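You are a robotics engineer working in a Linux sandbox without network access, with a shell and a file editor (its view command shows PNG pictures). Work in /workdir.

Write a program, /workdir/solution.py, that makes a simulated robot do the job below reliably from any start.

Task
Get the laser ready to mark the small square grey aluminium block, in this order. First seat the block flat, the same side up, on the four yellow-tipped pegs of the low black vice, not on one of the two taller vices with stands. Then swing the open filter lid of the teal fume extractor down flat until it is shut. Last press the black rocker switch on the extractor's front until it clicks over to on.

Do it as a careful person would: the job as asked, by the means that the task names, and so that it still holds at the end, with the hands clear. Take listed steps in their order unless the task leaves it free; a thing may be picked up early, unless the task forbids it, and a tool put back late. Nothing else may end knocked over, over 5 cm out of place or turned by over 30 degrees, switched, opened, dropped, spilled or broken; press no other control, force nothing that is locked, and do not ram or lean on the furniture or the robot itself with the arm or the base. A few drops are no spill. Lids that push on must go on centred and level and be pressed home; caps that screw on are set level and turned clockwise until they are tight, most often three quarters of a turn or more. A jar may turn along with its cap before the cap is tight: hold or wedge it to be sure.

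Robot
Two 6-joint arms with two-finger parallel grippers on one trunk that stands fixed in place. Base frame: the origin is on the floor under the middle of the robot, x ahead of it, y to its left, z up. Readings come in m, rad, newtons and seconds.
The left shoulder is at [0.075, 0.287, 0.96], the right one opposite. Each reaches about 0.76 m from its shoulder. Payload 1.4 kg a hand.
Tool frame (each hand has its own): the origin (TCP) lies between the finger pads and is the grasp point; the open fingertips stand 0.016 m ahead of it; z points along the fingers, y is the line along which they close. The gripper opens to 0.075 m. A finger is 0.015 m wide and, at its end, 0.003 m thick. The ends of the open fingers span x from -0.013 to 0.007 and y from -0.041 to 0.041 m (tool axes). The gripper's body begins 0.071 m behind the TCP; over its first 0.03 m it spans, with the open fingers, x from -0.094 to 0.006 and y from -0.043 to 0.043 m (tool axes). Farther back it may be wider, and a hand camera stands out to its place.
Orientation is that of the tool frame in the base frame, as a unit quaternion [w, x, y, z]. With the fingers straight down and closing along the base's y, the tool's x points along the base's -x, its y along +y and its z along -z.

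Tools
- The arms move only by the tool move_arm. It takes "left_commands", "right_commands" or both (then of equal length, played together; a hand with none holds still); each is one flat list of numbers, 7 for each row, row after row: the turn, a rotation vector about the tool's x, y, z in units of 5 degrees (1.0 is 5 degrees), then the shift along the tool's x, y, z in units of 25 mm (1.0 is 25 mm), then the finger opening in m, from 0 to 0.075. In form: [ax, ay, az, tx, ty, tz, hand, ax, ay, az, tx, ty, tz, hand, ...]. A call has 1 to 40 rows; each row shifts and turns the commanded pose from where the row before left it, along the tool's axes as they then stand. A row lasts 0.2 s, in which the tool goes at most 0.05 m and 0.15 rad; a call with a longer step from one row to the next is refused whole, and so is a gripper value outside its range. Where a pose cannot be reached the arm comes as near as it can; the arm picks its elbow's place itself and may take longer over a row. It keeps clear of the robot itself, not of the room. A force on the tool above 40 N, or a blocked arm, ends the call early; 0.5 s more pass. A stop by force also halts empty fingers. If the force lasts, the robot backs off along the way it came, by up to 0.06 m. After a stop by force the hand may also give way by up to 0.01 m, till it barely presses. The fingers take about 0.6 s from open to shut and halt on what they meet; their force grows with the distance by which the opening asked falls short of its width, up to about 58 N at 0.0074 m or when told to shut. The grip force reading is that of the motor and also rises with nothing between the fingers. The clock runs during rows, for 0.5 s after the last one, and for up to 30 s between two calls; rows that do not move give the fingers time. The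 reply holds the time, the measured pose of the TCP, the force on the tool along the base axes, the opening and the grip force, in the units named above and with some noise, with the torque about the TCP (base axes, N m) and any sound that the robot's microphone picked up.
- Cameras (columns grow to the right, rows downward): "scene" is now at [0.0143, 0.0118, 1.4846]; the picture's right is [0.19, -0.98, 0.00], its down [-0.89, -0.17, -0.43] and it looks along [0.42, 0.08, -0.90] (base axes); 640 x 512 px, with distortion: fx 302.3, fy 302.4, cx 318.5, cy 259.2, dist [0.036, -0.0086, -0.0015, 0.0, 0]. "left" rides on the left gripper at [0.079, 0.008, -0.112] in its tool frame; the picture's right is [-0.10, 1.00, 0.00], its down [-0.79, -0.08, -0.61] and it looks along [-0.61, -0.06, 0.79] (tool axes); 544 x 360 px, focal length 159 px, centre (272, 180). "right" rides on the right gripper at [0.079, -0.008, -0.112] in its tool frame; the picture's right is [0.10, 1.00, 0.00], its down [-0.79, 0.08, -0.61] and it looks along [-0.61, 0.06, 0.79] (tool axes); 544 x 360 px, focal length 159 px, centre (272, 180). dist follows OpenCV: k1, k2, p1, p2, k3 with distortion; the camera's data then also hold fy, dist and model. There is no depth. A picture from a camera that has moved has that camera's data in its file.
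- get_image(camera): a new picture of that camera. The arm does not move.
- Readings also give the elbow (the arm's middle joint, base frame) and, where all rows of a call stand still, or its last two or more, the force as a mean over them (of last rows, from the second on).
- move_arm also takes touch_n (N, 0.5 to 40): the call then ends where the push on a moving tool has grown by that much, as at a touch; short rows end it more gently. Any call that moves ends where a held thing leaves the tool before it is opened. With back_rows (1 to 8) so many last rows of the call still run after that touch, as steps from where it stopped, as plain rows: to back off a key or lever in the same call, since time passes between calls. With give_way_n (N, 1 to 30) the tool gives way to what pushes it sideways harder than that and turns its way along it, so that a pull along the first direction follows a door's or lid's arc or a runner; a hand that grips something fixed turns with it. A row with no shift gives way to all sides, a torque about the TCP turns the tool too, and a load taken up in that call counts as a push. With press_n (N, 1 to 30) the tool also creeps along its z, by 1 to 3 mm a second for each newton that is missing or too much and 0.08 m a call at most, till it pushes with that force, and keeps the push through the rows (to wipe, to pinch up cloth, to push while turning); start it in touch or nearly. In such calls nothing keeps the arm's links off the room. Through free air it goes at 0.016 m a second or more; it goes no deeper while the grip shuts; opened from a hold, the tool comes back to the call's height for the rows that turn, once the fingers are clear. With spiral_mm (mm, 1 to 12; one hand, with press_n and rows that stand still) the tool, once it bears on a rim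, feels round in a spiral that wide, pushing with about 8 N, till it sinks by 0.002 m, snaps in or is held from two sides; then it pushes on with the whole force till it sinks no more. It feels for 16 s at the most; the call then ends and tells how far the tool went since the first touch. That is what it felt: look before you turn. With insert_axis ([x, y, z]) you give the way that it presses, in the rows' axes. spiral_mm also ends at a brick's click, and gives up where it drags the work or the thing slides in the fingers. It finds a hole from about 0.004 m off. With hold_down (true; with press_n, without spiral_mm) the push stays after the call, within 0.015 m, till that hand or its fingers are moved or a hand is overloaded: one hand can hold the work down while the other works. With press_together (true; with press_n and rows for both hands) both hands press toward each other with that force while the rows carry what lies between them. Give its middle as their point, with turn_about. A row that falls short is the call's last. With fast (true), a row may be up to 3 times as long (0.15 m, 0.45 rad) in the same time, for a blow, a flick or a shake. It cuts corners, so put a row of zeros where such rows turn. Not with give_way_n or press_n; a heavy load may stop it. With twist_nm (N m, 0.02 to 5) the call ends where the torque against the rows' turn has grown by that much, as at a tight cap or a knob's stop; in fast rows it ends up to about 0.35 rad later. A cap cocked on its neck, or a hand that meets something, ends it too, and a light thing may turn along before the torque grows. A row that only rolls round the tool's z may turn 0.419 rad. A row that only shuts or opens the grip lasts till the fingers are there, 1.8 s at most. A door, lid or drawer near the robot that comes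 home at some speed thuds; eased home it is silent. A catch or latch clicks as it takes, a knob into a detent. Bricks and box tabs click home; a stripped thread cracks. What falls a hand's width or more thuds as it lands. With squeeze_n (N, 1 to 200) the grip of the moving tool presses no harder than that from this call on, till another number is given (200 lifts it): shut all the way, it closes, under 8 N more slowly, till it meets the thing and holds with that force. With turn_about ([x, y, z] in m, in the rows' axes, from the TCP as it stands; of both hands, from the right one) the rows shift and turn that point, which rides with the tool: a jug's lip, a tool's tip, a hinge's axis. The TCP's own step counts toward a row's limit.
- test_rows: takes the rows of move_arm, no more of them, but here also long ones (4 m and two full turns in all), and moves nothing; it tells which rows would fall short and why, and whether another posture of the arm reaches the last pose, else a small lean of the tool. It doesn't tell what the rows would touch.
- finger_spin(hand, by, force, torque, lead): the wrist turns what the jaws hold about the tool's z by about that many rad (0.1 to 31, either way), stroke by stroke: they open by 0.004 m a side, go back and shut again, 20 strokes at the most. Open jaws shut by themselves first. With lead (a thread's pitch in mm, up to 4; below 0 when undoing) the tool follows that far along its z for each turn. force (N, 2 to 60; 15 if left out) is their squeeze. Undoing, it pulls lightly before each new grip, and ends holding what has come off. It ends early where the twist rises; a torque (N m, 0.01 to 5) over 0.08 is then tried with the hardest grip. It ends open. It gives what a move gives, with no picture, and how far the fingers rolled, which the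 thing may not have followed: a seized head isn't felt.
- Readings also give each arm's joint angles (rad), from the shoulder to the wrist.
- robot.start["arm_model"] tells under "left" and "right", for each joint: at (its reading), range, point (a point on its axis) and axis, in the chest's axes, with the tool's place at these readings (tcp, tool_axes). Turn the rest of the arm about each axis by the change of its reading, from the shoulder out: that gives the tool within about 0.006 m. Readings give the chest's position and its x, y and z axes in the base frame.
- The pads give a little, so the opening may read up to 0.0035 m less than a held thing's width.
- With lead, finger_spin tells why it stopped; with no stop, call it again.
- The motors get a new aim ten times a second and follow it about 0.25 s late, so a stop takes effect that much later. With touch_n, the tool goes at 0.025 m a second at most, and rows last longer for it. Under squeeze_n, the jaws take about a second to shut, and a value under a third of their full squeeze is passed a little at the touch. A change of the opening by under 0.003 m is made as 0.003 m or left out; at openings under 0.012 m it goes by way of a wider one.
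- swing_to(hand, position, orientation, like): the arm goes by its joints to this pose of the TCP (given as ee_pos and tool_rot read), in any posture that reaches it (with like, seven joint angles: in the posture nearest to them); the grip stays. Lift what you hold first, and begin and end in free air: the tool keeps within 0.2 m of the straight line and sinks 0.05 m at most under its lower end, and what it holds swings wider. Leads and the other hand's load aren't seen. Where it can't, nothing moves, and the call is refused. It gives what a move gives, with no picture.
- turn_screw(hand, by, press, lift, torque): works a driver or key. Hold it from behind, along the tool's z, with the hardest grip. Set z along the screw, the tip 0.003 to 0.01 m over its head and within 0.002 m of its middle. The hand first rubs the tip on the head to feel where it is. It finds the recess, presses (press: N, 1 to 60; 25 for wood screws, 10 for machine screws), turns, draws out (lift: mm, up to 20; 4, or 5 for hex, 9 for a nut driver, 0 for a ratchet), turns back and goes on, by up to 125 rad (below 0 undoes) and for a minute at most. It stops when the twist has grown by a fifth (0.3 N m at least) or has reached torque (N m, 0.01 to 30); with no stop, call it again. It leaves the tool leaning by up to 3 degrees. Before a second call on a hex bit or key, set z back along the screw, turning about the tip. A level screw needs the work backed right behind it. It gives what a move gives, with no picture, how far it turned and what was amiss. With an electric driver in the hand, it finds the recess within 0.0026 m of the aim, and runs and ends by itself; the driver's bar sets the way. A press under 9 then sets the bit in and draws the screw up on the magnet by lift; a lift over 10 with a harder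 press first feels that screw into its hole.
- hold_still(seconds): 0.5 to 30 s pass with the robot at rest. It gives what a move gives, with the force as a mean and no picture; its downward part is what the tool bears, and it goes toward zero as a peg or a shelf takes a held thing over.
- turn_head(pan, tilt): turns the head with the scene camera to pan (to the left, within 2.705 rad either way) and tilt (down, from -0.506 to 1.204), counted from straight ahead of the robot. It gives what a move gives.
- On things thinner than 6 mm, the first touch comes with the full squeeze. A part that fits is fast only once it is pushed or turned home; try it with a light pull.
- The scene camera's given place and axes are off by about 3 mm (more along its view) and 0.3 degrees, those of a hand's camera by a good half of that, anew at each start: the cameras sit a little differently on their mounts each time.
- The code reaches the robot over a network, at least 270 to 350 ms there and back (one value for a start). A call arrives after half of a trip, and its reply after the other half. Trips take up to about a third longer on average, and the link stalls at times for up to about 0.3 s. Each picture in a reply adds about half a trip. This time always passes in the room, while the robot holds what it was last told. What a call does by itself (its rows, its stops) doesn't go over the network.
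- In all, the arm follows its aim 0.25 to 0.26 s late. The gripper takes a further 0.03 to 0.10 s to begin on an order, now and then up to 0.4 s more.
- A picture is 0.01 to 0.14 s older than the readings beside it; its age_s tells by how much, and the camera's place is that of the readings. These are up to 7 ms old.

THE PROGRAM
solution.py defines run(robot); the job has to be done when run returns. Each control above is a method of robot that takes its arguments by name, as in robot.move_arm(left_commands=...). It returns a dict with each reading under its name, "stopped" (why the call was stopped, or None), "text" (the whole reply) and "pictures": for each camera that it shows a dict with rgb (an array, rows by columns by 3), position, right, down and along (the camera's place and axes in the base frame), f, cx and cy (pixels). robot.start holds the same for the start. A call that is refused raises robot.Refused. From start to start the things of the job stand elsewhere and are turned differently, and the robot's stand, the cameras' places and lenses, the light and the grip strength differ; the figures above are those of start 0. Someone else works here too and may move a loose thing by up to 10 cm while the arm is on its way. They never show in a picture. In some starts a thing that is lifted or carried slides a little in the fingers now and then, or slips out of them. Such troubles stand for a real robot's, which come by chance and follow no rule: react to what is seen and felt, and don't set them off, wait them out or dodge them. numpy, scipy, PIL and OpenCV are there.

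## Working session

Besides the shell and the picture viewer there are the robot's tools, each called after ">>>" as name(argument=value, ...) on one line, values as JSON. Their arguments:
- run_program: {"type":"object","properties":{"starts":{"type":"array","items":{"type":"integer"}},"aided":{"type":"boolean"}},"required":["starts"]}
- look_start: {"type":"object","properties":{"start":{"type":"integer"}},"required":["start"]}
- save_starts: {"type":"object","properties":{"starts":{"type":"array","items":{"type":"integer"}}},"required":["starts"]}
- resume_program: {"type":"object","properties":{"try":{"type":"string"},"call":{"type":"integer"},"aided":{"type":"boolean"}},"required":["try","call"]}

Start 0 reads:
time_s: 0.0
left_ee_pos: [0.2602, 0.0786, 0.9844]
left_tool_rot: [0.0, 0.001, 1.0, -0.005]
left_ft_force: [-0.6, 0.0, -0.7]
left_torque: [0.02, 0.01, 0.02]
left_opening: 0.0749
left_finger_force: 0.1
left_joint angles: [0.731, 0.215, 0.0, 1.571, 1.351, 1.562, 0.73]
left_elbow: [0.1171, 0.249, 1.218]
right_ee_pos: [0.2985, -0.1469, 1.016]
right_tool_rot: [-0.001, -0.001, 1.0, 0.004]
right_ft_force: [0.4, -0.7, -0.4]
right_torque: [0.03, 0.04, 0.0]
right_opening: 0.0749
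right_finger_force: 0.1
right_joint angles: [0.494, 0.195, 0.0, 1.468, 1.475, 1.562, 0.49]
right_elbow: [0.1232, -0.2662, 1.2191]
chest position: [-0.0002, -0.0002, 0.9599]
chest axes: [[1.0, -0.0002, 0.0], [0.0002, 1.0, 0.0], [0.0, 0.0, 1.0]]
head pan, tilt: [0.194, 1.124]
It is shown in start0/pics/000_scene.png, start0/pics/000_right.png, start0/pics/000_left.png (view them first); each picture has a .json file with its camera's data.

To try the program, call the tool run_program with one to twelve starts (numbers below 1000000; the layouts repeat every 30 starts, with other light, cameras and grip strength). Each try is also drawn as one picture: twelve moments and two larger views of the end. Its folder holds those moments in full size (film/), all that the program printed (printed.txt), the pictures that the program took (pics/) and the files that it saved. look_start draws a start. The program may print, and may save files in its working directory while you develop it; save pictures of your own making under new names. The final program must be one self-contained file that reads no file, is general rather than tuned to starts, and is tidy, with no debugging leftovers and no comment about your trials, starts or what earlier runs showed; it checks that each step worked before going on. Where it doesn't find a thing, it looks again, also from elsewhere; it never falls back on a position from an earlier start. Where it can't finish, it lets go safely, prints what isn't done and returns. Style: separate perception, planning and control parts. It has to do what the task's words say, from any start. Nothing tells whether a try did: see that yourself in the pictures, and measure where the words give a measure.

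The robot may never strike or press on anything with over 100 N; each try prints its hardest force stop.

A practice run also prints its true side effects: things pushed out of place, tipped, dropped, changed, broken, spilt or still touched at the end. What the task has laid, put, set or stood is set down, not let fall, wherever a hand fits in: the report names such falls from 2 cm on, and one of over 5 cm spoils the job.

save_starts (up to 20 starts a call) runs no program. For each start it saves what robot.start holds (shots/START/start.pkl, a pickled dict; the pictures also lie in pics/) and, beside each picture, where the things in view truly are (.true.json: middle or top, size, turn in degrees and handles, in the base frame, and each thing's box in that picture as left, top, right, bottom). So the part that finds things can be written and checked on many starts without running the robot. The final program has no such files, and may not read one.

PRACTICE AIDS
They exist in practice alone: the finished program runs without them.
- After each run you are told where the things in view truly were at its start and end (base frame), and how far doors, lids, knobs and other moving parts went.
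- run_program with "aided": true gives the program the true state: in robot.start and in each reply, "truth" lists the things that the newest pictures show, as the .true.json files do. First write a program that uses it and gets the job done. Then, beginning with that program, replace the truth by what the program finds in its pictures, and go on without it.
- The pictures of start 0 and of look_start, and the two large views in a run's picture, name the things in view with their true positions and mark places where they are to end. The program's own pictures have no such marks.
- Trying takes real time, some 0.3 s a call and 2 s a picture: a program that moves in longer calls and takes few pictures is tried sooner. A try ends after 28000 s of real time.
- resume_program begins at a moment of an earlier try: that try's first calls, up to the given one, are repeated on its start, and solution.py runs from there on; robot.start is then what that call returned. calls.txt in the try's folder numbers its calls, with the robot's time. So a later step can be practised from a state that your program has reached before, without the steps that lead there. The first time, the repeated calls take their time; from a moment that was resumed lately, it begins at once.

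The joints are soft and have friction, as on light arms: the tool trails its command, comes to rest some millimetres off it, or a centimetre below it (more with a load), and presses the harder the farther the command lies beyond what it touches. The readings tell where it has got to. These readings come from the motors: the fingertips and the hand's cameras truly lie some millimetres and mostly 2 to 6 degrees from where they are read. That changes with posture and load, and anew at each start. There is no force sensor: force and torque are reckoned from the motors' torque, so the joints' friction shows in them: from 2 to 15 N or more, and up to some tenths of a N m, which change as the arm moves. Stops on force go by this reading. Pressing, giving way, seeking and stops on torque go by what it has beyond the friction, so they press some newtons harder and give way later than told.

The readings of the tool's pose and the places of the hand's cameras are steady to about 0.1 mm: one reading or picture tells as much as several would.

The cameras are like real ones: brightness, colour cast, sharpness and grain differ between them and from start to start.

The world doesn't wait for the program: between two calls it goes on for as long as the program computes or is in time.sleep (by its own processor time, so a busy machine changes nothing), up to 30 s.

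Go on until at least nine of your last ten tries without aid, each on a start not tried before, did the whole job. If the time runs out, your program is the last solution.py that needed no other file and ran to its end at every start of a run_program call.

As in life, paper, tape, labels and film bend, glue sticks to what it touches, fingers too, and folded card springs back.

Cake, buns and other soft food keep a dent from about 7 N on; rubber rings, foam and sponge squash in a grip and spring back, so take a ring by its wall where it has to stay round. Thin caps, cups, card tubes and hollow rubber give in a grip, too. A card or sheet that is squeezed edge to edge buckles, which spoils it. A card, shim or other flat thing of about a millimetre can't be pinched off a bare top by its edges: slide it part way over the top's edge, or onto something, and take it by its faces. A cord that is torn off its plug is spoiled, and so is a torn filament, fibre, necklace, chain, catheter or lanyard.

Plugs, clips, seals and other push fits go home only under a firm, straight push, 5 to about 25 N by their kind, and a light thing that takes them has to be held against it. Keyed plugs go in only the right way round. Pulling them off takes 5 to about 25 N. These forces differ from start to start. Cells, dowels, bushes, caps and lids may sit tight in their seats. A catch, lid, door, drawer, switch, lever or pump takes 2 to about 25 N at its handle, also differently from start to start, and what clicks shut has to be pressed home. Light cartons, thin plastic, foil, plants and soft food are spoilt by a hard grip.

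```bash
cd /workdir; ls -laR . | head -50; cat start0/pics/*.json; nproc; free -g; python3 -c "import numpy, scipy, cv2, PIL; print(numpy.__version__, scipy.__version__, cv2.__version__, PIL.__version__)"; pip list 2>/dev/null
```

```text
.:
total 16
drwxr-xr-x  4 agent agent 4096 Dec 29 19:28 .
drwxr-xr-x 22 root  root  4096 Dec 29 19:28 ..
drwxr-xr-x  2 agent agent 4096 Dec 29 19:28 pics
drwxr-xr-x  3 agent agent 4096 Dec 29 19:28 start0

./pics:
total 8
drwxr-xr-x 2 agent agent 4096 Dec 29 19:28 .
drwxr-xr-x 4 agent agent 4096 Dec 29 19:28 ..

./start0:
total 12
drwxr-xr-x 3 agent agent 4096 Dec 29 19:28 .
drwxr-xr-x 4 agent agent 4096 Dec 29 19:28 ..
drwxr-xr-x 2 agent agent 4096 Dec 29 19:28 pics

./start0/pics:
total 1104
drwxr-xr-x 2 agent agent   4096 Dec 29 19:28 .
drwxr-xr-x 3 agent agent   4096 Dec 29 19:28 ..
-rw-r--r-- 1 agent agent    199 Jan  1  1970 000_left.json
-rw-r--r-- 1 agent agent 321819 Jan  1  1970 000_left.png
-rw-r--r-- 1 agent agent    197 Jan  1  1970 000_right.json
-rw-r--r-- 1 agent agent 276646 Jan  1  1970 000_right.png
-rw-r--r-- 1 agent agent    272 Jan  1  1970 000_scene.json
-rw-r--r-- 1 agent agent 507723 Jan  1  1970 000_scene.png
{"position": [0.1818, 0.0872, 1.096], "right": [0.0998, 0.9949, -0.0106], "down": [0.7875, -0.0725, 0.6121], "along": [0.6082, -0.0695, -0.7907], "f": 158.6, "cx": 272.0, "cy": 180.0, "age_s": 0.043}{"position": [0.2192, -0.1559, 1.127], "right": [-0.1004, 0.9949, 0.009], "down": [0.7879, 0.0741, 0.6113], "along": [0.6075, 0.0685, -0.7914], "f": 158.6, "cx": 272.0, "cy": 180.0, "age_s": 0.027}{"position": [0.0143, 0.0118, 1.4846], "right": [0.1916, -0.9815, 0.0], "down": [-0.885, -0.1728, -0.4324], "along": [0.4244, 0.0829, -0.9017], "f": 302.3, "cx": 318.5, "cy": 259.2, "fy": 302.4, "dist": [0.036, -0.0086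, -0.0015, 0.0, 0], "model": "radial", "age_s": 0.017}2
               total        used        free      shared  buff/cache   available
Mem:               3           0           3           0           0           3
Swap:              0           0           0
2.3.5 1.16.1 4.12.0 12.3.0
```

View /workdir/start0/pics/000_scene.png

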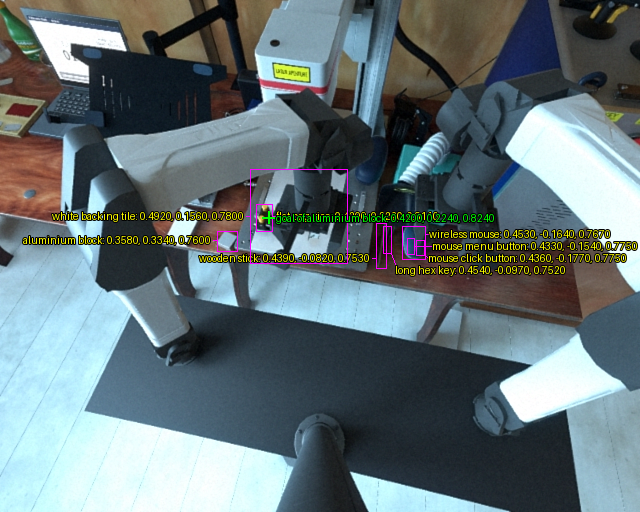

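View /workdir/start0/pics/000_right.png

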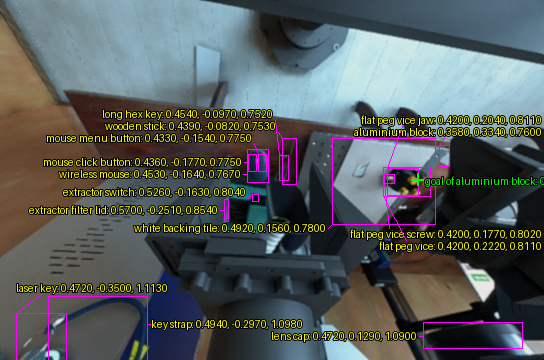

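View /workdir/start0/pics/000_left.png

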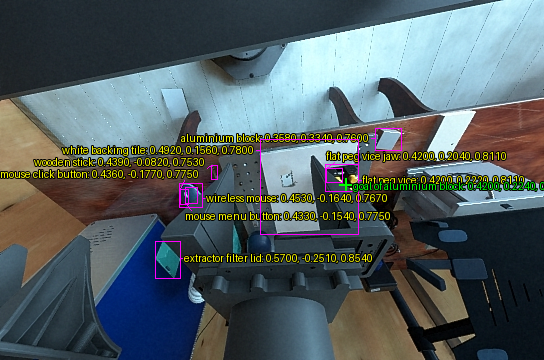

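>>> save_starts(starts=[0,1,2,3,4,5,6,7,8,9,10,11,12,13,14,15,16,17,18,19])

```text
shots/0: start.pkl, pics/000_scene.true.json, pics/000_right.true.json, pics/000_left.true.json
shots/1: start.pkl, pics/000_scene.true.json, pics/000_right.true.json, pics/000_left.true.json
shots/2: start.pkl, pics/000_scene.true.json, pics/000_right.true.json, pics/000_left.true.json
shots/3: start.pkl, pics/000_scene.true.json, pics/000_right.true.json, pics/000_left.true.json
shots/4: start.pkl, pics/000_scene.true.json, pics/000_right.true.json, pics/000_left.true.json
shots/5: start.pkl, pics/000_scene.true.json, pics/000_right.true.json, pics/000_left.true.json
shots/6: start.pkl, pics/000_scene.true.json, pics/000_right.true.json, pics/000_left.true.json
shots/7: start.pkl, pics/000_scene.true.json, pics/000_right.true.json, pics/000_left.true.json
shots/8: start.pkl, pics/000_scene.true.json, pics/000_right.true.json, pics/000_left.true.json
shots/9: start.pkl, pics/000_scene.true.json, pics/000_right.true.json, pics/000_left.true.json
shots/10: start.pkl, pics/000_scene.true.json, pics/000_right.true.json, pics/000_left.true.json
shots/11: start.pkl, pics/000_scene.true.json, pics/000_right.true.json, pics/000_left.true.json
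shots/12: start.pkl, pics/000_scene.true.json, pics/000_right.true.json, pics/000_left.true.json
shots/13: start.pkl, pics/000_scene.true.json, pics/000_right.true.json, pics/000_left.true.json
shots/14: start.pkl, pics/000_scene.true.json, pics/000_right.true.json, pics/000_left.true.json
shots/15: start.pkl, pics/000_scene.true.json, pics/000_right.true.json, pics/000_left.true.json
shots/16: start.pkl, pics/000_scene.true.json, pics/000_right.true.json, pics/000_left.true.json
shots/17: start.pkl, pics/000_scene.true.json, pics/000_right.true.json, pics/000_left.true.json
shots/18: start.pkl, pics/000_scene.true.json, pics/000_right.true.json, pics/000_left.true.json
shots/19: start.pkl, pics/000_scene.true.json, pics/000_right.true.json, pics/000_left.true.json
```

>>> look_start(start=1)

```text
time_s: 0.0
left_ee_pos: [0.2572, 0.0888, 1.0135]
left_tool_rot: [0.001, 0.002, 1.0, -0.006]
left_ft_force: [-1.1, -0.4, 0.5]
left_torque: [-0.02, 0.04, -0.01]
left_opening: 0.0749
left_finger_force: 0.0
left_joint angles: [0.716, 0.185, 0.0, 1.491, 1.457, 1.562, 0.712]
left_elbow: [0.1121, 0.255, 1.22]
right_ee_pos: [0.3047, -0.1326, 0.9837]
right_tool_rot: [0.0, -0.002, 1.0, 0.005]
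right_ft_force: [0.0, 0.6, 0.8]
right_torque: [0.01, 0.0, 0.01]
right_opening: 0.0749
right_finger_force: 0.1
right_joint angles: [0.522, 0.232, 0.0, 1.552, 1.354, 1.562, 0.518]
right_elbow: [0.13, -0.26, 1.2169]
chest position: [-0.0001, -0.0, 0.96]
chest axes: [[1.0, -0.0002, 0.0], [0.0002, 1.0, 0.0], [0.0, 0.0, 1.0]]
head pan, tilt: [0.093, 0.841]
pictures: runs/002_start1/pics/000_scene.png, runs/002_start1/pics/000_right.png, runs/002_start1/pics/000_left.png
```

```bash
cd /workdir; ls shots/0 shots/0/pics runs/*; cat shots/0/pics/000_scene.true.json; echo; cat shots/0/pics/000_right.true.json; echo; python3 -c "
import pickle
s=pickle.load(open('shots/0/start.pkl','rb'))
for k,v in s.items():
    if k=='pictures':
        for c,p in v.items(): print(c,{a:(b if a!='rgb' else b.shape) for a,b in p.items()})
    else: print(k,repr(v))
"
```

```text
runs/002_start1:
pics

shots/0:
pics
start.pkl

shots/0/pics:
000_left.json
000_left.png
000_left.true.json
000_right.json
000_right.png
000_right.true.json
000_scene.json
000_scene.png
000_scene.true.json
{"time_s": 0.0, "things": [{"name": "aluminium block", "centre": [0.358, 0.334, 0.76], "size": [0.04, 0.04, 0.02], "yaw": 75.0, "tilt": 0, "foot_top_z": [0.75, 0.77], "box": [217, 231, 237, 251]}, {"name": "flat peg vice pegs", "top": [0.42, 0.224, 0.824], "size": [0.032, 0.032], "yaw": -90.0}, {"name": "extractor filter lid", "centre": [0.57, -0.251, 0.854], "handles": [[0.525, -0.24, 0.873]], "moves": "turns", "axis": [1.0, -0.09, 0.0], "pivot": [0.62, -0.252, 0.822], "now": 80.0, "shut_open": [0.0, 88.0]}, {"name": "extractor switch", "centre": [0.526, -0.163, 0.804], "handles": [[0.523, -0.163, 0.804]], "moves": "turns", "axis": [0.09, 1.0, 0.0], "pivot": [0.529, -0.163, 0.805], "now": -12.0, "shut_open": [-12.0, 12.0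]}, {"name": "lens cap", "centre": [0.472, 0.129, 1.09], "size": [0.097, 0.097, 0.01], "yaw": -90.0, "tilt": 180, "foot_top_z": [1.085, 1.095]}, {"name": "flat peg vice screw", "centre": [0.42, 0.177, 0.802], "handles": [[0.42, 0.176, 0.802]], "moves": "turns", "axis": [0.0, 1.0, 0.0], "pivot": [0.42, 0.18, 0.802], "now": 0.0, "shut_open": [0.0, 360.0]}, {"name": "key strap", "centre": [0.494, -0.297, 1.098], "corners": [[0.527, -0.29, 1.171], [0.512, -0.276, 1.111], [0.461, -0.353, 1.087], [0.461, -0.353, 1.087]], "top_z": 1.171}, {"name": "flat peg vice jaw", "centre": [0.42, 0.204, 0.811], "moves": "slides", "axis": [0.0, -1.0, 0.0], "now": -0.0, "shut_open": [-0.018, 0.002]}, {"name": "mouse menu button", "centre": [0.433, -0.154, 0.775], "handles": [[0.429, -0.154, 0.778]], "moves": "slides", "axis": [0.0, 0.0, -1.0], "now": -0.0, "shut_open": [0.0, 0.001], "box": [407, 238, 414, 254]}, {"name": "mouse click button", "centre": [0.436, -0.177, 0.775], "handles": [[0.432, -0.178, 0.778]], "moves": "slides", "axis": [0.0, 0.0, -1.0], "now": -0.0, "shut_open": [0.0, 0.001], "box": [416, 240, 424, 255]}, {"name": "flat peg vice", "centre": [0.42, 0.222, 0.811], "size": [0.076, 0.056, 0.054], "yaw": -90.0, "tilt": 0, "foot_top_z": [0.784, 0.838], "box": [256, 204, 272, 231]}, {"name": "laser key", "centre": [0.472, -0.35, 1.113], "handles": [[0.466, -0.35, 1.113]], "moves": "turns", "axis": [1.0, 0.0, 0.0], "pivot": [0.492, -0.35, 1.113], "now": -0.0, "shut_open": [0.0, 90.0]}, {"name": "wireless mouse", "centre": [0.453, -0.164, 0.767], "size": [0.058, 0.099, 0.034], "yaw": -83.0, "tilt": 0, "foot_top_z": [0.75, 0.784], "box": [402, 226, 425, 259]}, {"name": "wooden stick", "centre": [0.439, -0.082, 0.753], "size": [0.012, 0.152, 0.006], "yaw": -90.0, "tilt": 9, "foot_top_z":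 [0.749, 0.757], "box": [376, 223, 386, 268]}, {"name": "long hex key", "centre": [0.454, -0.097, 0.752], "size": [0.023, 0.084, 0.005], "yaw": -90.0, "tilt": 0, "foot_top_z": [0.749, 0.754], "box": [383, 226, 391, 253]}, {"name": "white backing tile", "centre": [0.492, 0.156, 0.78], "size": [0.211, 0.308, 0.01], "yaw": -90.0, "tilt": 0, "foot_top_z": [0.775, 0.784], "box": [250, 169, 347, 263]}]}
{"time_s": 0.0, "things": [{"name": "aluminium block", "centre": [0.358, 0.334, 0.76], "size": [0.04, 0.04, 0.02], "yaw": 75.0, "tilt": 0, "foot_top_z": [0.75, 0.77], "box": [439, 145, 449, 166]}, {"name": "flat peg vice pegs", "top": [0.42, 0.224, 0.824], "size": [0.032, 0.032], "yaw": -90.0}, {"name": "extractor filter lid", "centre": [0.57, -0.251, 0.854], "handles": [[0.525, -0.24, 0.873]], "moves": "turns", "axis": [1.0, -0.09, 0.0], "pivot": [0.62, -0.252, 0.822], "now": 80.0, "shut_open": [0.0, 88.0], "box": [224, 199, 228, 221]}, {"name": "extractor switch", "centre": [0.526, -0.163, 0.804], "handles": [[0.523, -0.163, 0.804]], "moves": "turns", "axis": [0.09, 1.0, 0.0], "pivot": [0.529, -0.163, 0.805], "now": -12.0, "shut_open": [-12.0, 12.0], "box": [252, 194, 258, 201]}, {"name": "lens cap", "centre": [0.472, 0.129, 1.09], "size": [0.097, 0.097, 0.01], "yaw": -90.0, "tilt": 180, "foot_top_z": [1.085, 1.095], "box": [423, 322, 522, 348]}, {"name": "flat peg vice screw", "centre": [0.42, 0.177, 0.802], "handles": [[0.42, 0.176, 0.802]], "moves": "turns", "axis": [0.0, 1.0, 0.0], "pivot": [0.42, 0.18, 0.802], "now": 0.0, "shut_open": [0.0, 360.0], "box": [384, 174, 394, 183]}, {"name": "key strap", "centre": [0.494, -0.297, 1.098], "corners": [[0.527, -0.29, 1.171], [0.512, -0.276, 1.111], [0.461, -0.353, 1.087], [0.461, -0.353, 1.087]], "top_z": 1.171, "box": [48, 296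, 147, 360]}, {"name": "flat peg vice jaw", "centre": [0.42, 0.204, 0.811], "moves": "slides", "axis": [0.0, -1.0, 0.0], "now": -0.0, "shut_open": [-0.018, 0.002], "box": [387, 168, 418, 195]}, {"name": "mouse menu button", "centre": [0.433, -0.154, 0.775], "handles": [[0.429, -0.154, 0.778]], "moves": "slides", "axis": [0.0, 0.0, -1.0], "now": -0.0, "shut_open": [0.0, 0.001], "box": [258, 154, 266, 171]}, {"name": "mouse click button", "centre": [0.436, -0.177, 0.775], "handles": [[0.432, -0.178, 0.778]], "moves": "slides", "axis": [0.0, 0.0, -1.0], "now": -0.0, "shut_open": [0.0, 0.001], "box": [248, 154, 256, 171]}, {"name": "flat peg vice", "centre": [0.42, 0.222, 0.811], "size": [0.076, 0.056, 0.054], "yaw": -90.0, "tilt": 0, "foot_top_z": [0.784, 0.838], "box": [383, 167, 430, 196]}, {"name": "laser key", "centre": [0.472, -0.35, 1.113], "handles": [[0.466, -0.35, 1.113]], "moves": "turns", "axis": [1.0, 0.0, 0.0], "pivot": [0.492, -0.35, 1.113], "now": -0.0, "shut_open": [0.0, 90.0], "box": [16, 313, 66, 360]}, {"name": "wireless mouse", "centre": [0.453, -0.164, 0.767], "size": [0.058, 0.099, 0.034], "yaw": -83.0, "tilt": 0, "foot_top_z": [0.75, 0.784], "box": [247, 149, 268, 182]}, {"name": "wooden stick", "centre": [0.439, -0.082, 0.753], "size": [0.012, 0.152, 0.006], "yaw": -90.0, "tilt": 9, "foot_top_z": [0.749, 0.757], "box": [282, 138, 296, 184]}, {"name": "long hex key", "centre": [0.454, -0.097, 0.752], "size": [0.023, 0.084, 0.005], "yaw": -90.0, "tilt": 0, "foot_top_z": [0.749, 0.754], "box": [279, 155, 288, 180]}, {"name": "white backing tile", "centre": [0.492, 0.156, 0.78], "size": [0.211, 0.308, 0.01], "yaw": -90.0, "tilt": 0, "foot_top_z": [0.775, 0.784], "box": [332, 138, 435, 224]}]}
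stopped None
text 'time_s: 0.0\nleft_ee_pos: [0.2602, 0.0786, 0.9844]\nleft_tool_rot: [0.0, 0.001, 1.0, -0.005]\nleft_ft_force: [-0.6, 0.0, -0.7]\nleft_torque: [0.02, 0.01, 0.02]\nleft_opening: 0.0749\nleft_finger_force: 0.1\nleft_joint angles: [0.731, 0.215, 0.0, 1.571, 1.351, 1.562, 0.73]\nleft_elbow: [0.1171, 0.249, 1.218]\nright_ee_pos: [0.2985, -0.1469, 1.016]\nright_tool_rot: [-0.001, -0.001, 1.0, 0.004]\nright_ft_force: [0.4, -0.7, -0.4]\nright_torque: [0.03, 0.04, 0.0]\nright_opening: 0.0749\nright_finger_force: 0.1\nright_joint angles: [0.494, 0.195, 0.0, 1.468, 1.475, 1.562, 0.49]\nright_elbow: [0.1232, -0.2662, 1.2191]\nchest position: [-0.0002, -0.0002, 0.9599]\nchest axes: [[1.0, -0.0002, 0.0], [0.0002, 1.0, 0.0], [0.0, 0.0, 1.0]]\nhead pan, tilt: [0.194, 1.124]'
time_s 0.0
left_ee_pos [0.2602, 0.0786, 0.9844]
left_tool_rot [0.0, 0.001, 1.0, -0.005]
left_ft_force [-0.6, 0.0, -0.7]
left_torque [0.02, 0.01, 0.02]
left_opening 0.0749
left_finger_force 0.1
left_joint angles [0.731, 0.215, 0.0, 1.571, 1.351, 1.562, 0.73]
left_elbow [0.1171, 0.249, 1.218]
right_ee_pos [0.2985, -0.1469, 1.016]
right_tool_rot [-0.001, -0.001, 1.0, 0.004]
right_ft_force [0.4, -0.7, -0.4]
right_torque [0.03, 0.04, 0.0]
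right_opening 0.0749
right_finger_force 0.1
right_joint angles [0.494, 0.195, 0.0, 1.468, 1.475, 1.562, 0.49]
right_elbow [0.1232, -0.2662, 1.2191]
chest position [-0.0002, -0.0002, 0.9599]
chest axes [[1.0, -0.0002, 0.0], [0.0002, 1.0, 0.0], [0.0, 0.0, 1.0]]
head pan, tilt [0.194, 1.124]
scene {'position': array([0.0143, 0.0118, 1.4846]), 'right': array([ 0.1916, -0.9815,  0.    ]), 'down': array([-0.885 , -0.1728, -0.4324]), 'along': array([ 0.4244,  0.0829, -0.9017]), 'f': 302.3, 'cx': 318.5, 'cy': 259.2, 'fy': 302.4, 'dist': array([ 0.036 , -0.0086, -0.0015,  0.    ,  0.    ]), 'model': 'radial', 'age_s': 0.017, 'rgb': (512, 640, 3)}
right {'position': array([ 0.2192, -0.1559,  1.127 ]), 'right': array([-0.1004,  0.9949,  0.009 ]), 'down': array([0.7879, 0.0741, 0.6113]), 'along': array([ 0.6075,  0.0685, -0.7914]), 'f': 158.6, 'cx': 272.0, 'cy': 180.0, 'age_s': 0.027, 'rgb': (360, 544, 3)}
left {'position': array([0.1818, 0.0872, 1.096 ]), 'right': array([ 0.0998,  0.9949, -0.0106]), 'down': array([ 0.7875, -0.0725,  0.6121]), 'along': array([ 0.6082, -0.0695, -0.7907]), 'f': 158.6, 'cx': 272.0, 'cy': 180.0, 'age_s': 0.043, 'rgb': (360, 544, 3)}
arm_model {'left': {'at': [0.73199, 0.21398, 0.0, 1.57062, 1.35001, 1.56259, 0.72972], 'range': [[-2.58309, 3.01942], [-1.53589, 2.05949], [0.0, 0.0], [0.03491, 3.05433], [-1.53589, 1.53589], [0.03491, 3.10669], [-2.05949, 2.05949]], 'point': [[0.06, 0.3, -0.0409], [0.0749, 0.2866, 0.0], [0.0749, 0.2866, 0.0], [0.1166, 0.2492, 0.258], [0.3041, 0.0806, 0.2646], [0.3339, 0.0539, 0.1909], [0.3045, 0.0799, 0.1554]], 'axis': [[0.0, 0.0, -1.0], [0.6684, 0.7438, 0.0], [0.0, 0.0, 0.0], [0.6684, 0.7438, 0.0], [0.6684, 0.7438, 0.0], [0.7438, -0.6684, 0.007], [0.0003, 0.0107, 0.9999]], 'slides': [False, False, False, False, False, False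, False], 'tcp': [0.2605, 0.0786, 0.0244], 'tool_axes': [[-1.0, 0.0023, 0.0002], [0.0023, 0.9999, -0.0107], [-0.0003, -0.0107, -0.9999]]}, 'right': {'at': [0.49323, 0.1953, 0.0, 1.468, 1.47515, 1.56277, 0.49061], 'range': [[-2.58309, 3.01942], [-1.53589, 2.05949], [0.0, 0.0], [0.03491, 3.05433], [-1.53589, 1.53589], [0.03491, 3.10669], [-2.05949, 2.05949]], 'point': [[0.06, -0.3, -0.0409], [0.0776, -0.2905, 0.0], [0.0776, -0.2905, 0.0], [0.1227, -0.2663, 0.259], [0.3425, -0.1481, 0.2961], [0.3775, -0.1293, 0.2222], [0.3427, -0.1477, 0.1868]], 'axis': [[0.0, 0.0, 1.0], [-0.4735, 0.8808, 0.0], [0.0, 0.0, 0.0], [-0.4735, 0.8808, 0.0], [-0.4735, 0.8808, 0.0], [-0.8808, -0.4735, -0.0032], [-0.001, 0.0086, -1.0]], 'slides': [False, False, False, False, False, False, False], 'tcp': [0.2985, -0.1467, 0.0559], 'tool_axes': [[-1.0, -0.0027, 0.0009], [-0.0027, 1.0, 0.0086], [-0.001, 0.0086, -1.0]]}}
```

View /workdir/runs/002_start1/pics/000_scene.png

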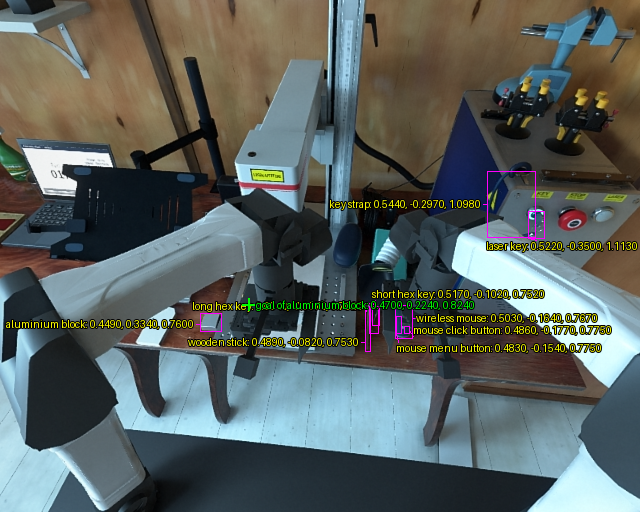

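>>> save_starts(starts=[20,21,22,23,24,25,26,27,28,29])

```text
shots/20: start.pkl, pics/000_scene.true.json, pics/000_right.true.json, pics/000_left.true.json
shots/21: start.pkl, pics/000_scene.true.json, pics/000_right.true.json, pics/000_left.true.json
shots/22: start.pkl, pics/000_scene.true.json, pics/000_right.true.json, pics/000_left.true.json
shots/23: start.pkl, pics/000_scene.true.json, pics/000_right.true.json, pics/000_left.true.json
shots/24: start.pkl, pics/000_scene.true.json, pics/000_right.true.json, pics/000_left.true.json
shots/25: start.pkl, pics/000_scene.true.json, pics/000_right.true.json, pics/000_left.true.json
shots/26: start.pkl, pics/000_scene.true.json, pics/000_right.true.json, pics/000_left.true.json
shots/27: start.pkl, pics/000_scene.true.json, pics/000_right.true.json, pics/000_left.true.json
shots/28: start.pkl, pics/000_scene.true.json, pics/000_right.true.json, pics/000_left.true.json
shots/29: start.pkl, pics/000_scene.true.json, pics/000_right.true.json, pics/000_left.true.json
```

```bash
cd /workdir; cat > tab.py <<'E'
import json,pickle
allnames=set()
for s in range(30):
    T={}
    for c in ['scene','left','right']:
        for t in json.load(open(f'shots/{s}/pics/000_{c}.true.json'))['things']:
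            T[t['name']]=t
    allnames|=set(T)
    st=pickle.load(open(f'shots/{s}/start.pkl','rb'))
    b=T.get('aluminium block',{});p=T.get('flat peg vice pegs',{});l=T.get('extractor filter lid',{});w=T.get('extractor switch',{})
    print(s,'B',b.get('centre'),b.get('yaw'),b.get('size'),'P',p.get('top'),p.get('yaw'),p.get('size'),'L',l.get('pivot'),l.get('axis'),l.get('now'),l.get('handles'),'S',w.get('centre'),w.get('now'), 'tile',T.get('white backing tile',{}).get('centre'),'M',T.get('wireless mouse',{}).get('centre'), st['head pan, tilt'],st['chest position'])
print(allnames)
E
python3 tab.py
```

```text
0 B [0.358, 0.334, 0.76] 75.0 [0.04, 0.04, 0.02] P [0.42, 0.224, 0.824] -90.0 [0.032, 0.032] L [0.62, -0.252, 0.822] [1.0, -0.09, 0.0] 80.0 [[0.525, -0.24, 0.873]] S [0.526, -0.163, 0.804] -12.0 tile [0.492, 0.156, 0.78] M [0.453, -0.164, 0.767] [0.194, 1.124] [-0.0002, -0.0002, 0.9599]
1 B [0.449, 0.334, 0.76] -88.0 [0.04, 0.04, 0.02] P [0.47, 0.224, 0.824] -90.0 [0.032, 0.032] L [0.67, -0.252, 0.822] [1.0, -0.09, 0.0] 80.0 [[0.575, -0.24, 0.873]] S [0.576, -0.163, 0.804] -12.0 tile None M [0.503, -0.164, 0.767] [0.093, 0.841] [-0.0001, -0.0, 0.96]
2 B [0.507, 0.371, 0.76] 6.0 [0.04, 0.04, 0.02] P [0.47, 0.224, 0.824] -90.0 [0.032, 0.032] L [0.67, -0.252, 0.822] [1.0, -0.09, 0.0] 80.0 [[0.575, -0.24, 0.873]] S [0.576, -0.163, 0.804] -12.0 tile None M [0.503, -0.164, 0.767] [-0.124, 1.155] [0.0, -0.0, 0.9601]
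3 B [0.393, 0.339, 0.76] 130.0 [0.04, 0.04, 0.02] P [0.42, 0.174, 0.824] -90.0 [0.032, 0.032] L [0.62, -0.302, 0.822] [1.0, -0.09, 0.0] 80.0 [[0.525, -0.29, 0.873]] S [0.526, -0.213, 0.804] -12.0 tile None M [0.453, -0.214, 0.767] [-0.047, 0.92] [0.0001, 0.0001, 0.96]
4 B [0.504, 0.407, 0.76] -161.0 [0.04, 0.04, 0.02] P [0.47, 0.274, 0.824] -90.0 [0.032, 0.032] L [0.67, -0.202, 0.822] [1.0, -0.09, 0.0] 80.0 [[0.575, -0.19, 0.873]] S [0.576, -0.113, 0.804] -12.0 tile [0.542, 0.206, 0.78] M [0.503, -0.114, 0.767] [0.209, 0.909] [-0.0001, 0.0001, 0.96]
5 B [0.414, 0.297, 0.76] -83.0 [0.04, 0.04, 0.02] P [0.42, 0.174, 0.824] -90.0 [0.032, 0.032] L [0.62, -0.302, 0.822] [1.0, -0.09, 0.0] 80.0 [[0.525, -0.29, 0.873]] S [0.526, -0.213, 0.804] -12.0 tile [0.492, 0.106, 0.78] M [0.453, -0.214, 0.767] [0.024, 0.848] [0.0001, 0.0001, 0.9601]
6 B [0.426, 0.367, 0.76] -111.0 [0.04, 0.04, 0.02] P [0.47, 0.224, 0.824] -90.0 [0.032, 0.032] L [0.67, -0.252, 0.822] [1.0, -0.09, 0.0] 80.0 [[0.575, -0.24, 0.873]] S [0.576, -0.163, 0.804] -12.0 tile [0.542, 0.156, 0.78] M [0.503, -0.164, 0.767] [0.234, 0.838] [-0.0003, -0.0, 0.9601]
7 B [0.396, 0.326, 0.76] -87.0 [0.04, 0.04, 0.02] P [0.42, 0.174, 0.824] -90.0 [0.032, 0.032] L [0.62, -0.302, 0.822] [1.0, -0.09, 0.0] 80.0 [[0.525, -0.29, 0.873]] S [0.526, -0.213, 0.804] -12.0 tile None M [0.453, -0.214, 0.767] [-0.031, 1.183] [0.0001, -0.0, 0.96]
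8 B [0.412, 0.343, 0.76] -78.0 [0.04, 0.04, 0.02] P [0.42, 0.224, 0.824] -90.0 [0.032, 0.032] L [0.62, -0.252, 0.822] [1.0, -0.09, 0.0] 80.0 [[0.525, -0.24, 0.873]] S [0.526, -0.163, 0.804] -12.0 tile None M [0.453, -0.164, 0.767] [0.169, 0.955] [-0.0, 0.0001, 0.9599]
9 B [0.519, 0.314, 0.76] 78.0 [0.04, 0.04, 0.02] P [0.47, 0.174, 0.824] -90.0 [0.032, 0.032] L [0.67, -0.302, 0.822] [1.0, -0.09, 0.0] 80.0 [[0.575, -0.29, 0.873]] S [0.576, -0.213, 0.804] -12.0 tile None M [0.503, -0.214, 0.767] [0.159, 0.897] [0.0, 0.0, 0.9601]
10 B [0.366, 0.314, 0.76] 180.0 [0.04, 0.04, 0.02] P [0.37, 0.174, 0.824] -90.0 [0.032, 0.032] L [0.57, -0.302, 0.822] [1.0, -0.09, 0.0] 80.0 [[0.475, -0.29, 0.873]] S [0.476, -0.213, 0.804] -12.0 tile [0.442, 0.106, 0.78] M [0.403, -0.214, 0.767] [-0.164, 1.093] [-0.0, 0.0, 0.9599]
11 B [0.357, 0.385, 0.76] -77.0 [0.04, 0.04, 0.02] P [0.42, 0.224, 0.824] -90.0 [0.032, 0.032] L [0.62, -0.252, 0.822] [1.0, -0.09, 0.0] 80.0 [[0.525, -0.24, 0.873]] S [0.526, -0.163, 0.804] -12.0 tile None M [0.453, -0.164, 0.767] [-0.042, 1.1] [-0.0001, 0.0, 0.96]
12 B [0.497, 0.422, 0.76] 98.0 [0.04, 0.04, 0.02] P [0.47, 0.274, 0.824] -90.0 [0.032, 0.032] L [0.67, -0.202, 0.822] [1.0, -0.09, 0.0] 80.0 [[0.575, -0.19, 0.873]] S [0.576, -0.113, 0.804] -12.0 tile None M [0.503, -0.114, 0.767] [0.063, 1.11] [-0.0001, -0.0, 0.9599]
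13 B [0.432, 0.347, 0.76] 96.0 [0.04, 0.04, 0.02] P [0.47, 0.174, 0.824] -90.0 [0.032, 0.032] L [0.67, -0.302, 0.822] [1.0, -0.09, 0.0] 80.0 [[0.575, -0.29, 0.873]] S [0.576, -0.213, 0.804] -12.0 tile None M [0.503, -0.214, 0.767] [0.037, 1.101] [-0.0, -0.0, 0.96]
14 B [0.653, -0.05, 0.76] 149.0 [0.04, 0.04, 0.02] P [0.491, -0.103, 0.824] -135.0 [0.032, 0.032] L [0.296, -0.581, 0.822] [0.64, -0.77, 0.0] 80.0 [[0.237, -0.505, 0.873]] S [0.292, -0.451, 0.804] -12.0 tile None M [0.24, -0.401, 0.767] [-0.562, 0.801] [-0.0, 0.0, 0.9601]
15 B [0.36, 0.324, 0.76] 23.0 [0.04, 0.04, 0.02] P [0.42, 0.174, 0.824] -90.0 [0.032, 0.032] L [0.62, -0.302, 0.822] [1.0, -0.09, 0.0] 80.0 [[0.525, -0.29, 0.873]] S [0.526, -0.213, 0.804] -12.0 tile None M [0.453, -0.214, 0.767] [0.213, 1.119] [-0.0, 0.0001, 0.9602]
16 B [0.393, 0.414, 0.76] 178.0 [0.04, 0.04, 0.02] P [0.42, 0.274, 0.824] -90.0 [0.032, 0.032] L [0.62, -0.202, 0.822] [1.0, -0.09, 0.0] 80.0 [[0.525, -0.19, 0.873]] S [0.526, -0.113, 0.804] -12.0 tile None M [0.453, -0.114, 0.767] [0.161, 0.778] [-0.0001, -0.0001, 0.9598]
17 B [0.345, 0.386, 0.76] 166.0 [0.04, 0.04, 0.02] P [0.42, 0.224, 0.824] -90.0 [0.032, 0.032] L [0.62, -0.252, 0.822] [1.0, -0.09, 0.0] 80.0 [[0.525, -0.24, 0.873]] S [0.526, -0.163, 0.804] -12.0 tile None M [0.453, -0.164, 0.767] [0.138, 0.932] [0.0001, -0.0002, 0.9598]
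18 B [0.301, 0.332, 0.76] -75.0 [0.04, 0.04, 0.02] P [0.37, 0.174, 0.824] -90.0 [0.032, 0.032] L [0.57, -0.302, 0.822] [1.0, -0.09, 0.0] 80.0 [[0.475, -0.29, 0.873]] S [0.476, -0.213, 0.804] -12.0 tile None M [0.403, -0.214, 0.767] [-0.08, 0.888] [-0.0002, -0.0, 0.9601]
19 B [0.458, 0.349, 0.76] -164.0 [0.04, 0.04, 0.02] P [0.42, 0.224, 0.824] -90.0 [0.032, 0.032] L [0.62, -0.252, 0.822] [1.0, -0.09, 0.0] 80.0 [[0.525, -0.24, 0.873]] S [0.526, -0.163, 0.804] -12.0 tile None M [0.453, -0.164, 0.767] [-0.115, 0.89] [0.0, -0.0, 0.96]
20 B [0.425, 0.334, 0.76] -120.0 [0.04, 0.04, 0.02] P [0.47, 0.224, 0.824] -90.0 [0.032, 0.032] L [0.67, -0.252, 0.822] [1.0, -0.09, 0.0] 80.0 [[0.575, -0.24, 0.873]] S [0.576, -0.163, 0.804] -12.0 tile [0.542, 0.156, 0.78] M [0.503, -0.164, 0.767] [0.197, 0.866] [0.0, 0.0001, 0.96]
21 B [0.371, 0.393, 0.76] 133.0 [0.04, 0.04, 0.02] P [0.42, 0.224, 0.824] -90.0 [0.032, 0.032] L [0.62, -0.252, 0.822] [1.0, -0.09, 0.0] 80.0 [[0.525, -0.24, 0.873]] S [0.526, -0.163, 0.804] -12.0 tile [0.492, 0.156, 0.78] M [0.453, -0.164, 0.767] [0.222, 0.792] [-0.0001, 0.0, 0.96]
22 B [0.387, 0.423, 0.76] -134.0 [0.04, 0.04, 0.02] P [0.42, 0.274, 0.824] -90.0 [0.032, 0.032] L [0.62, -0.202, 0.822] [1.0, -0.09, 0.0] 80.0 [[0.525, -0.19, 0.873]] S [0.526, -0.113, 0.804] -12.0 tile None M [0.453, -0.114, 0.767] [0.23, 1.161] [-0.0001, 0.0, 0.9599]
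23 B [0.497, 0.356, 0.76] -65.0 [0.04, 0.04, 0.02] P [0.47, 0.224, 0.824] -90.0 [0.032, 0.032] L [0.67, -0.252, 0.822] [1.0, -0.09, 0.0] 80.0 [[0.575, -0.24, 0.873]] S [0.576, -0.163, 0.804] -12.0 tile None M [0.503, -0.164, 0.767] [0.094, 0.977] [0.0002, 0.0002, 0.96]
24 B [0.41, 0.334, 0.76] -84.0 [0.04, 0.04, 0.02] P [0.42, 0.224, 0.824] -90.0 [0.032, 0.032] L [0.62, -0.252, 0.822] [1.0, -0.09, 0.0] 80.0 [[0.525, -0.24, 0.873]] S [0.526, -0.163, 0.804] -12.0 tile None M [0.453, -0.164, 0.767] [0.061, 0.894] [0.0001, -0.0001, 0.9598]
25 B [0.448, 0.369, 0.76] -55.0 [0.04, 0.04, 0.02] P [0.47, 0.224, 0.824] -90.0 [0.032, 0.032] L [0.67, -0.252, 0.822] [1.0, -0.09, 0.0] 80.0 [[0.575, -0.24, 0.873]] S [0.576, -0.163, 0.804] -12.0 tile None M [0.503, -0.164, 0.767] [0.087, 0.719] [0.0, 0.0001, 0.9599]
26 B [0.453, 0.397, 0.76] -88.0 [0.04, 0.04, 0.02] P [0.47, 0.274, 0.824] -90.0 [0.032, 0.032] L [0.67, -0.202, 0.822] [1.0, -0.09, 0.0] 80.0 [[0.575, -0.19, 0.873]] S [0.576, -0.113, 0.804] -12.0 tile None M [0.503, -0.114, 0.767] [0.084, 0.949] [0.0, 0.0, 0.96]
27 B [0.41, 0.406, 0.76] -83.0 [0.04, 0.04, 0.02] P [0.47, 0.274, 0.824] -90.0 [0.032, 0.032] L [0.67, -0.202, 0.822] [1.0, -0.09, 0.0] 80.0 [[0.575, -0.19, 0.873]] S [0.576, -0.113, 0.804] -12.0 tile None M [0.503, -0.113, 0.767] [0.033, 0.946] [0.0001, -0.0001, 0.96]
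28 B [0.579, -0.183, 0.76] -52.0 [0.04, 0.04, 0.02] P [0.455, -0.209, 0.824] -135.0 [0.032, 0.032] L [0.26, -0.687, 0.822] [0.64, -0.77, 0.0] 80.0 [[0.201, -0.611, 0.873]] S [0.257, -0.557, 0.804] -12.0 tile [0.458, -0.308, 0.78] M None [-0.967, 0.782] [-0.0001, -0.0, 0.96]
29 B [0.516, 0.298, 0.76] 3.0 [0.04, 0.04, 0.02] P [0.47, 0.174, 0.824] -90.0 [0.032, 0.032] L [0.67, -0.302, 0.822] [1.0, -0.09, 0.0] 80.0 [[0.575, -0.29, 0.873]] S [0.576, -0.213, 0.804] -12.0 tile None M [0.503, -0.214, 0.767] [-0.108, 0.803] [0.0, -0.0, 0.9602]
{'pale blue plastic mat', 'spare key', 'grey used filter', 'laptop tray', 'stop screw', 'flat peg vice', 'mouse click button', 'white plastic block', 'laser key', 'extractor switch', 'wooden stick', 'short hex key', 'tray side clamp', 'white backing tile', 'lens locker door', 'flat peg vice screw', 'mouse menu button', 'flat peg vice jaw', 'wireless mouse', 'aluminium block', 'mouse wheel', 'long hex key', 'emergency stop', 'extractor filter lid', 'extractor hose', 'flat peg vice pegs', 'aluminium lens locker', 'fume extractor', 'lens cap', 'key strap'}
```

```bash
cd /workdir; mkdir -p v; python3 -c "
import pickle,numpy as np,cv2
for k in range(2):
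  ims=[]
  for s in range(k*6,k*6+6):
    st=pickle.load(open(f'shots/{s}/start.pkl','rb'))
    ims.append(st['pictures']['scene']['rgb'])
  im=np.vstack([np.hstack(ims[:3]),np.hstack(ims[3:])])
  cv2.imwrite(f'v/m{k}.png',im[:,:,::-1])
"
```

```text
(no output)
```

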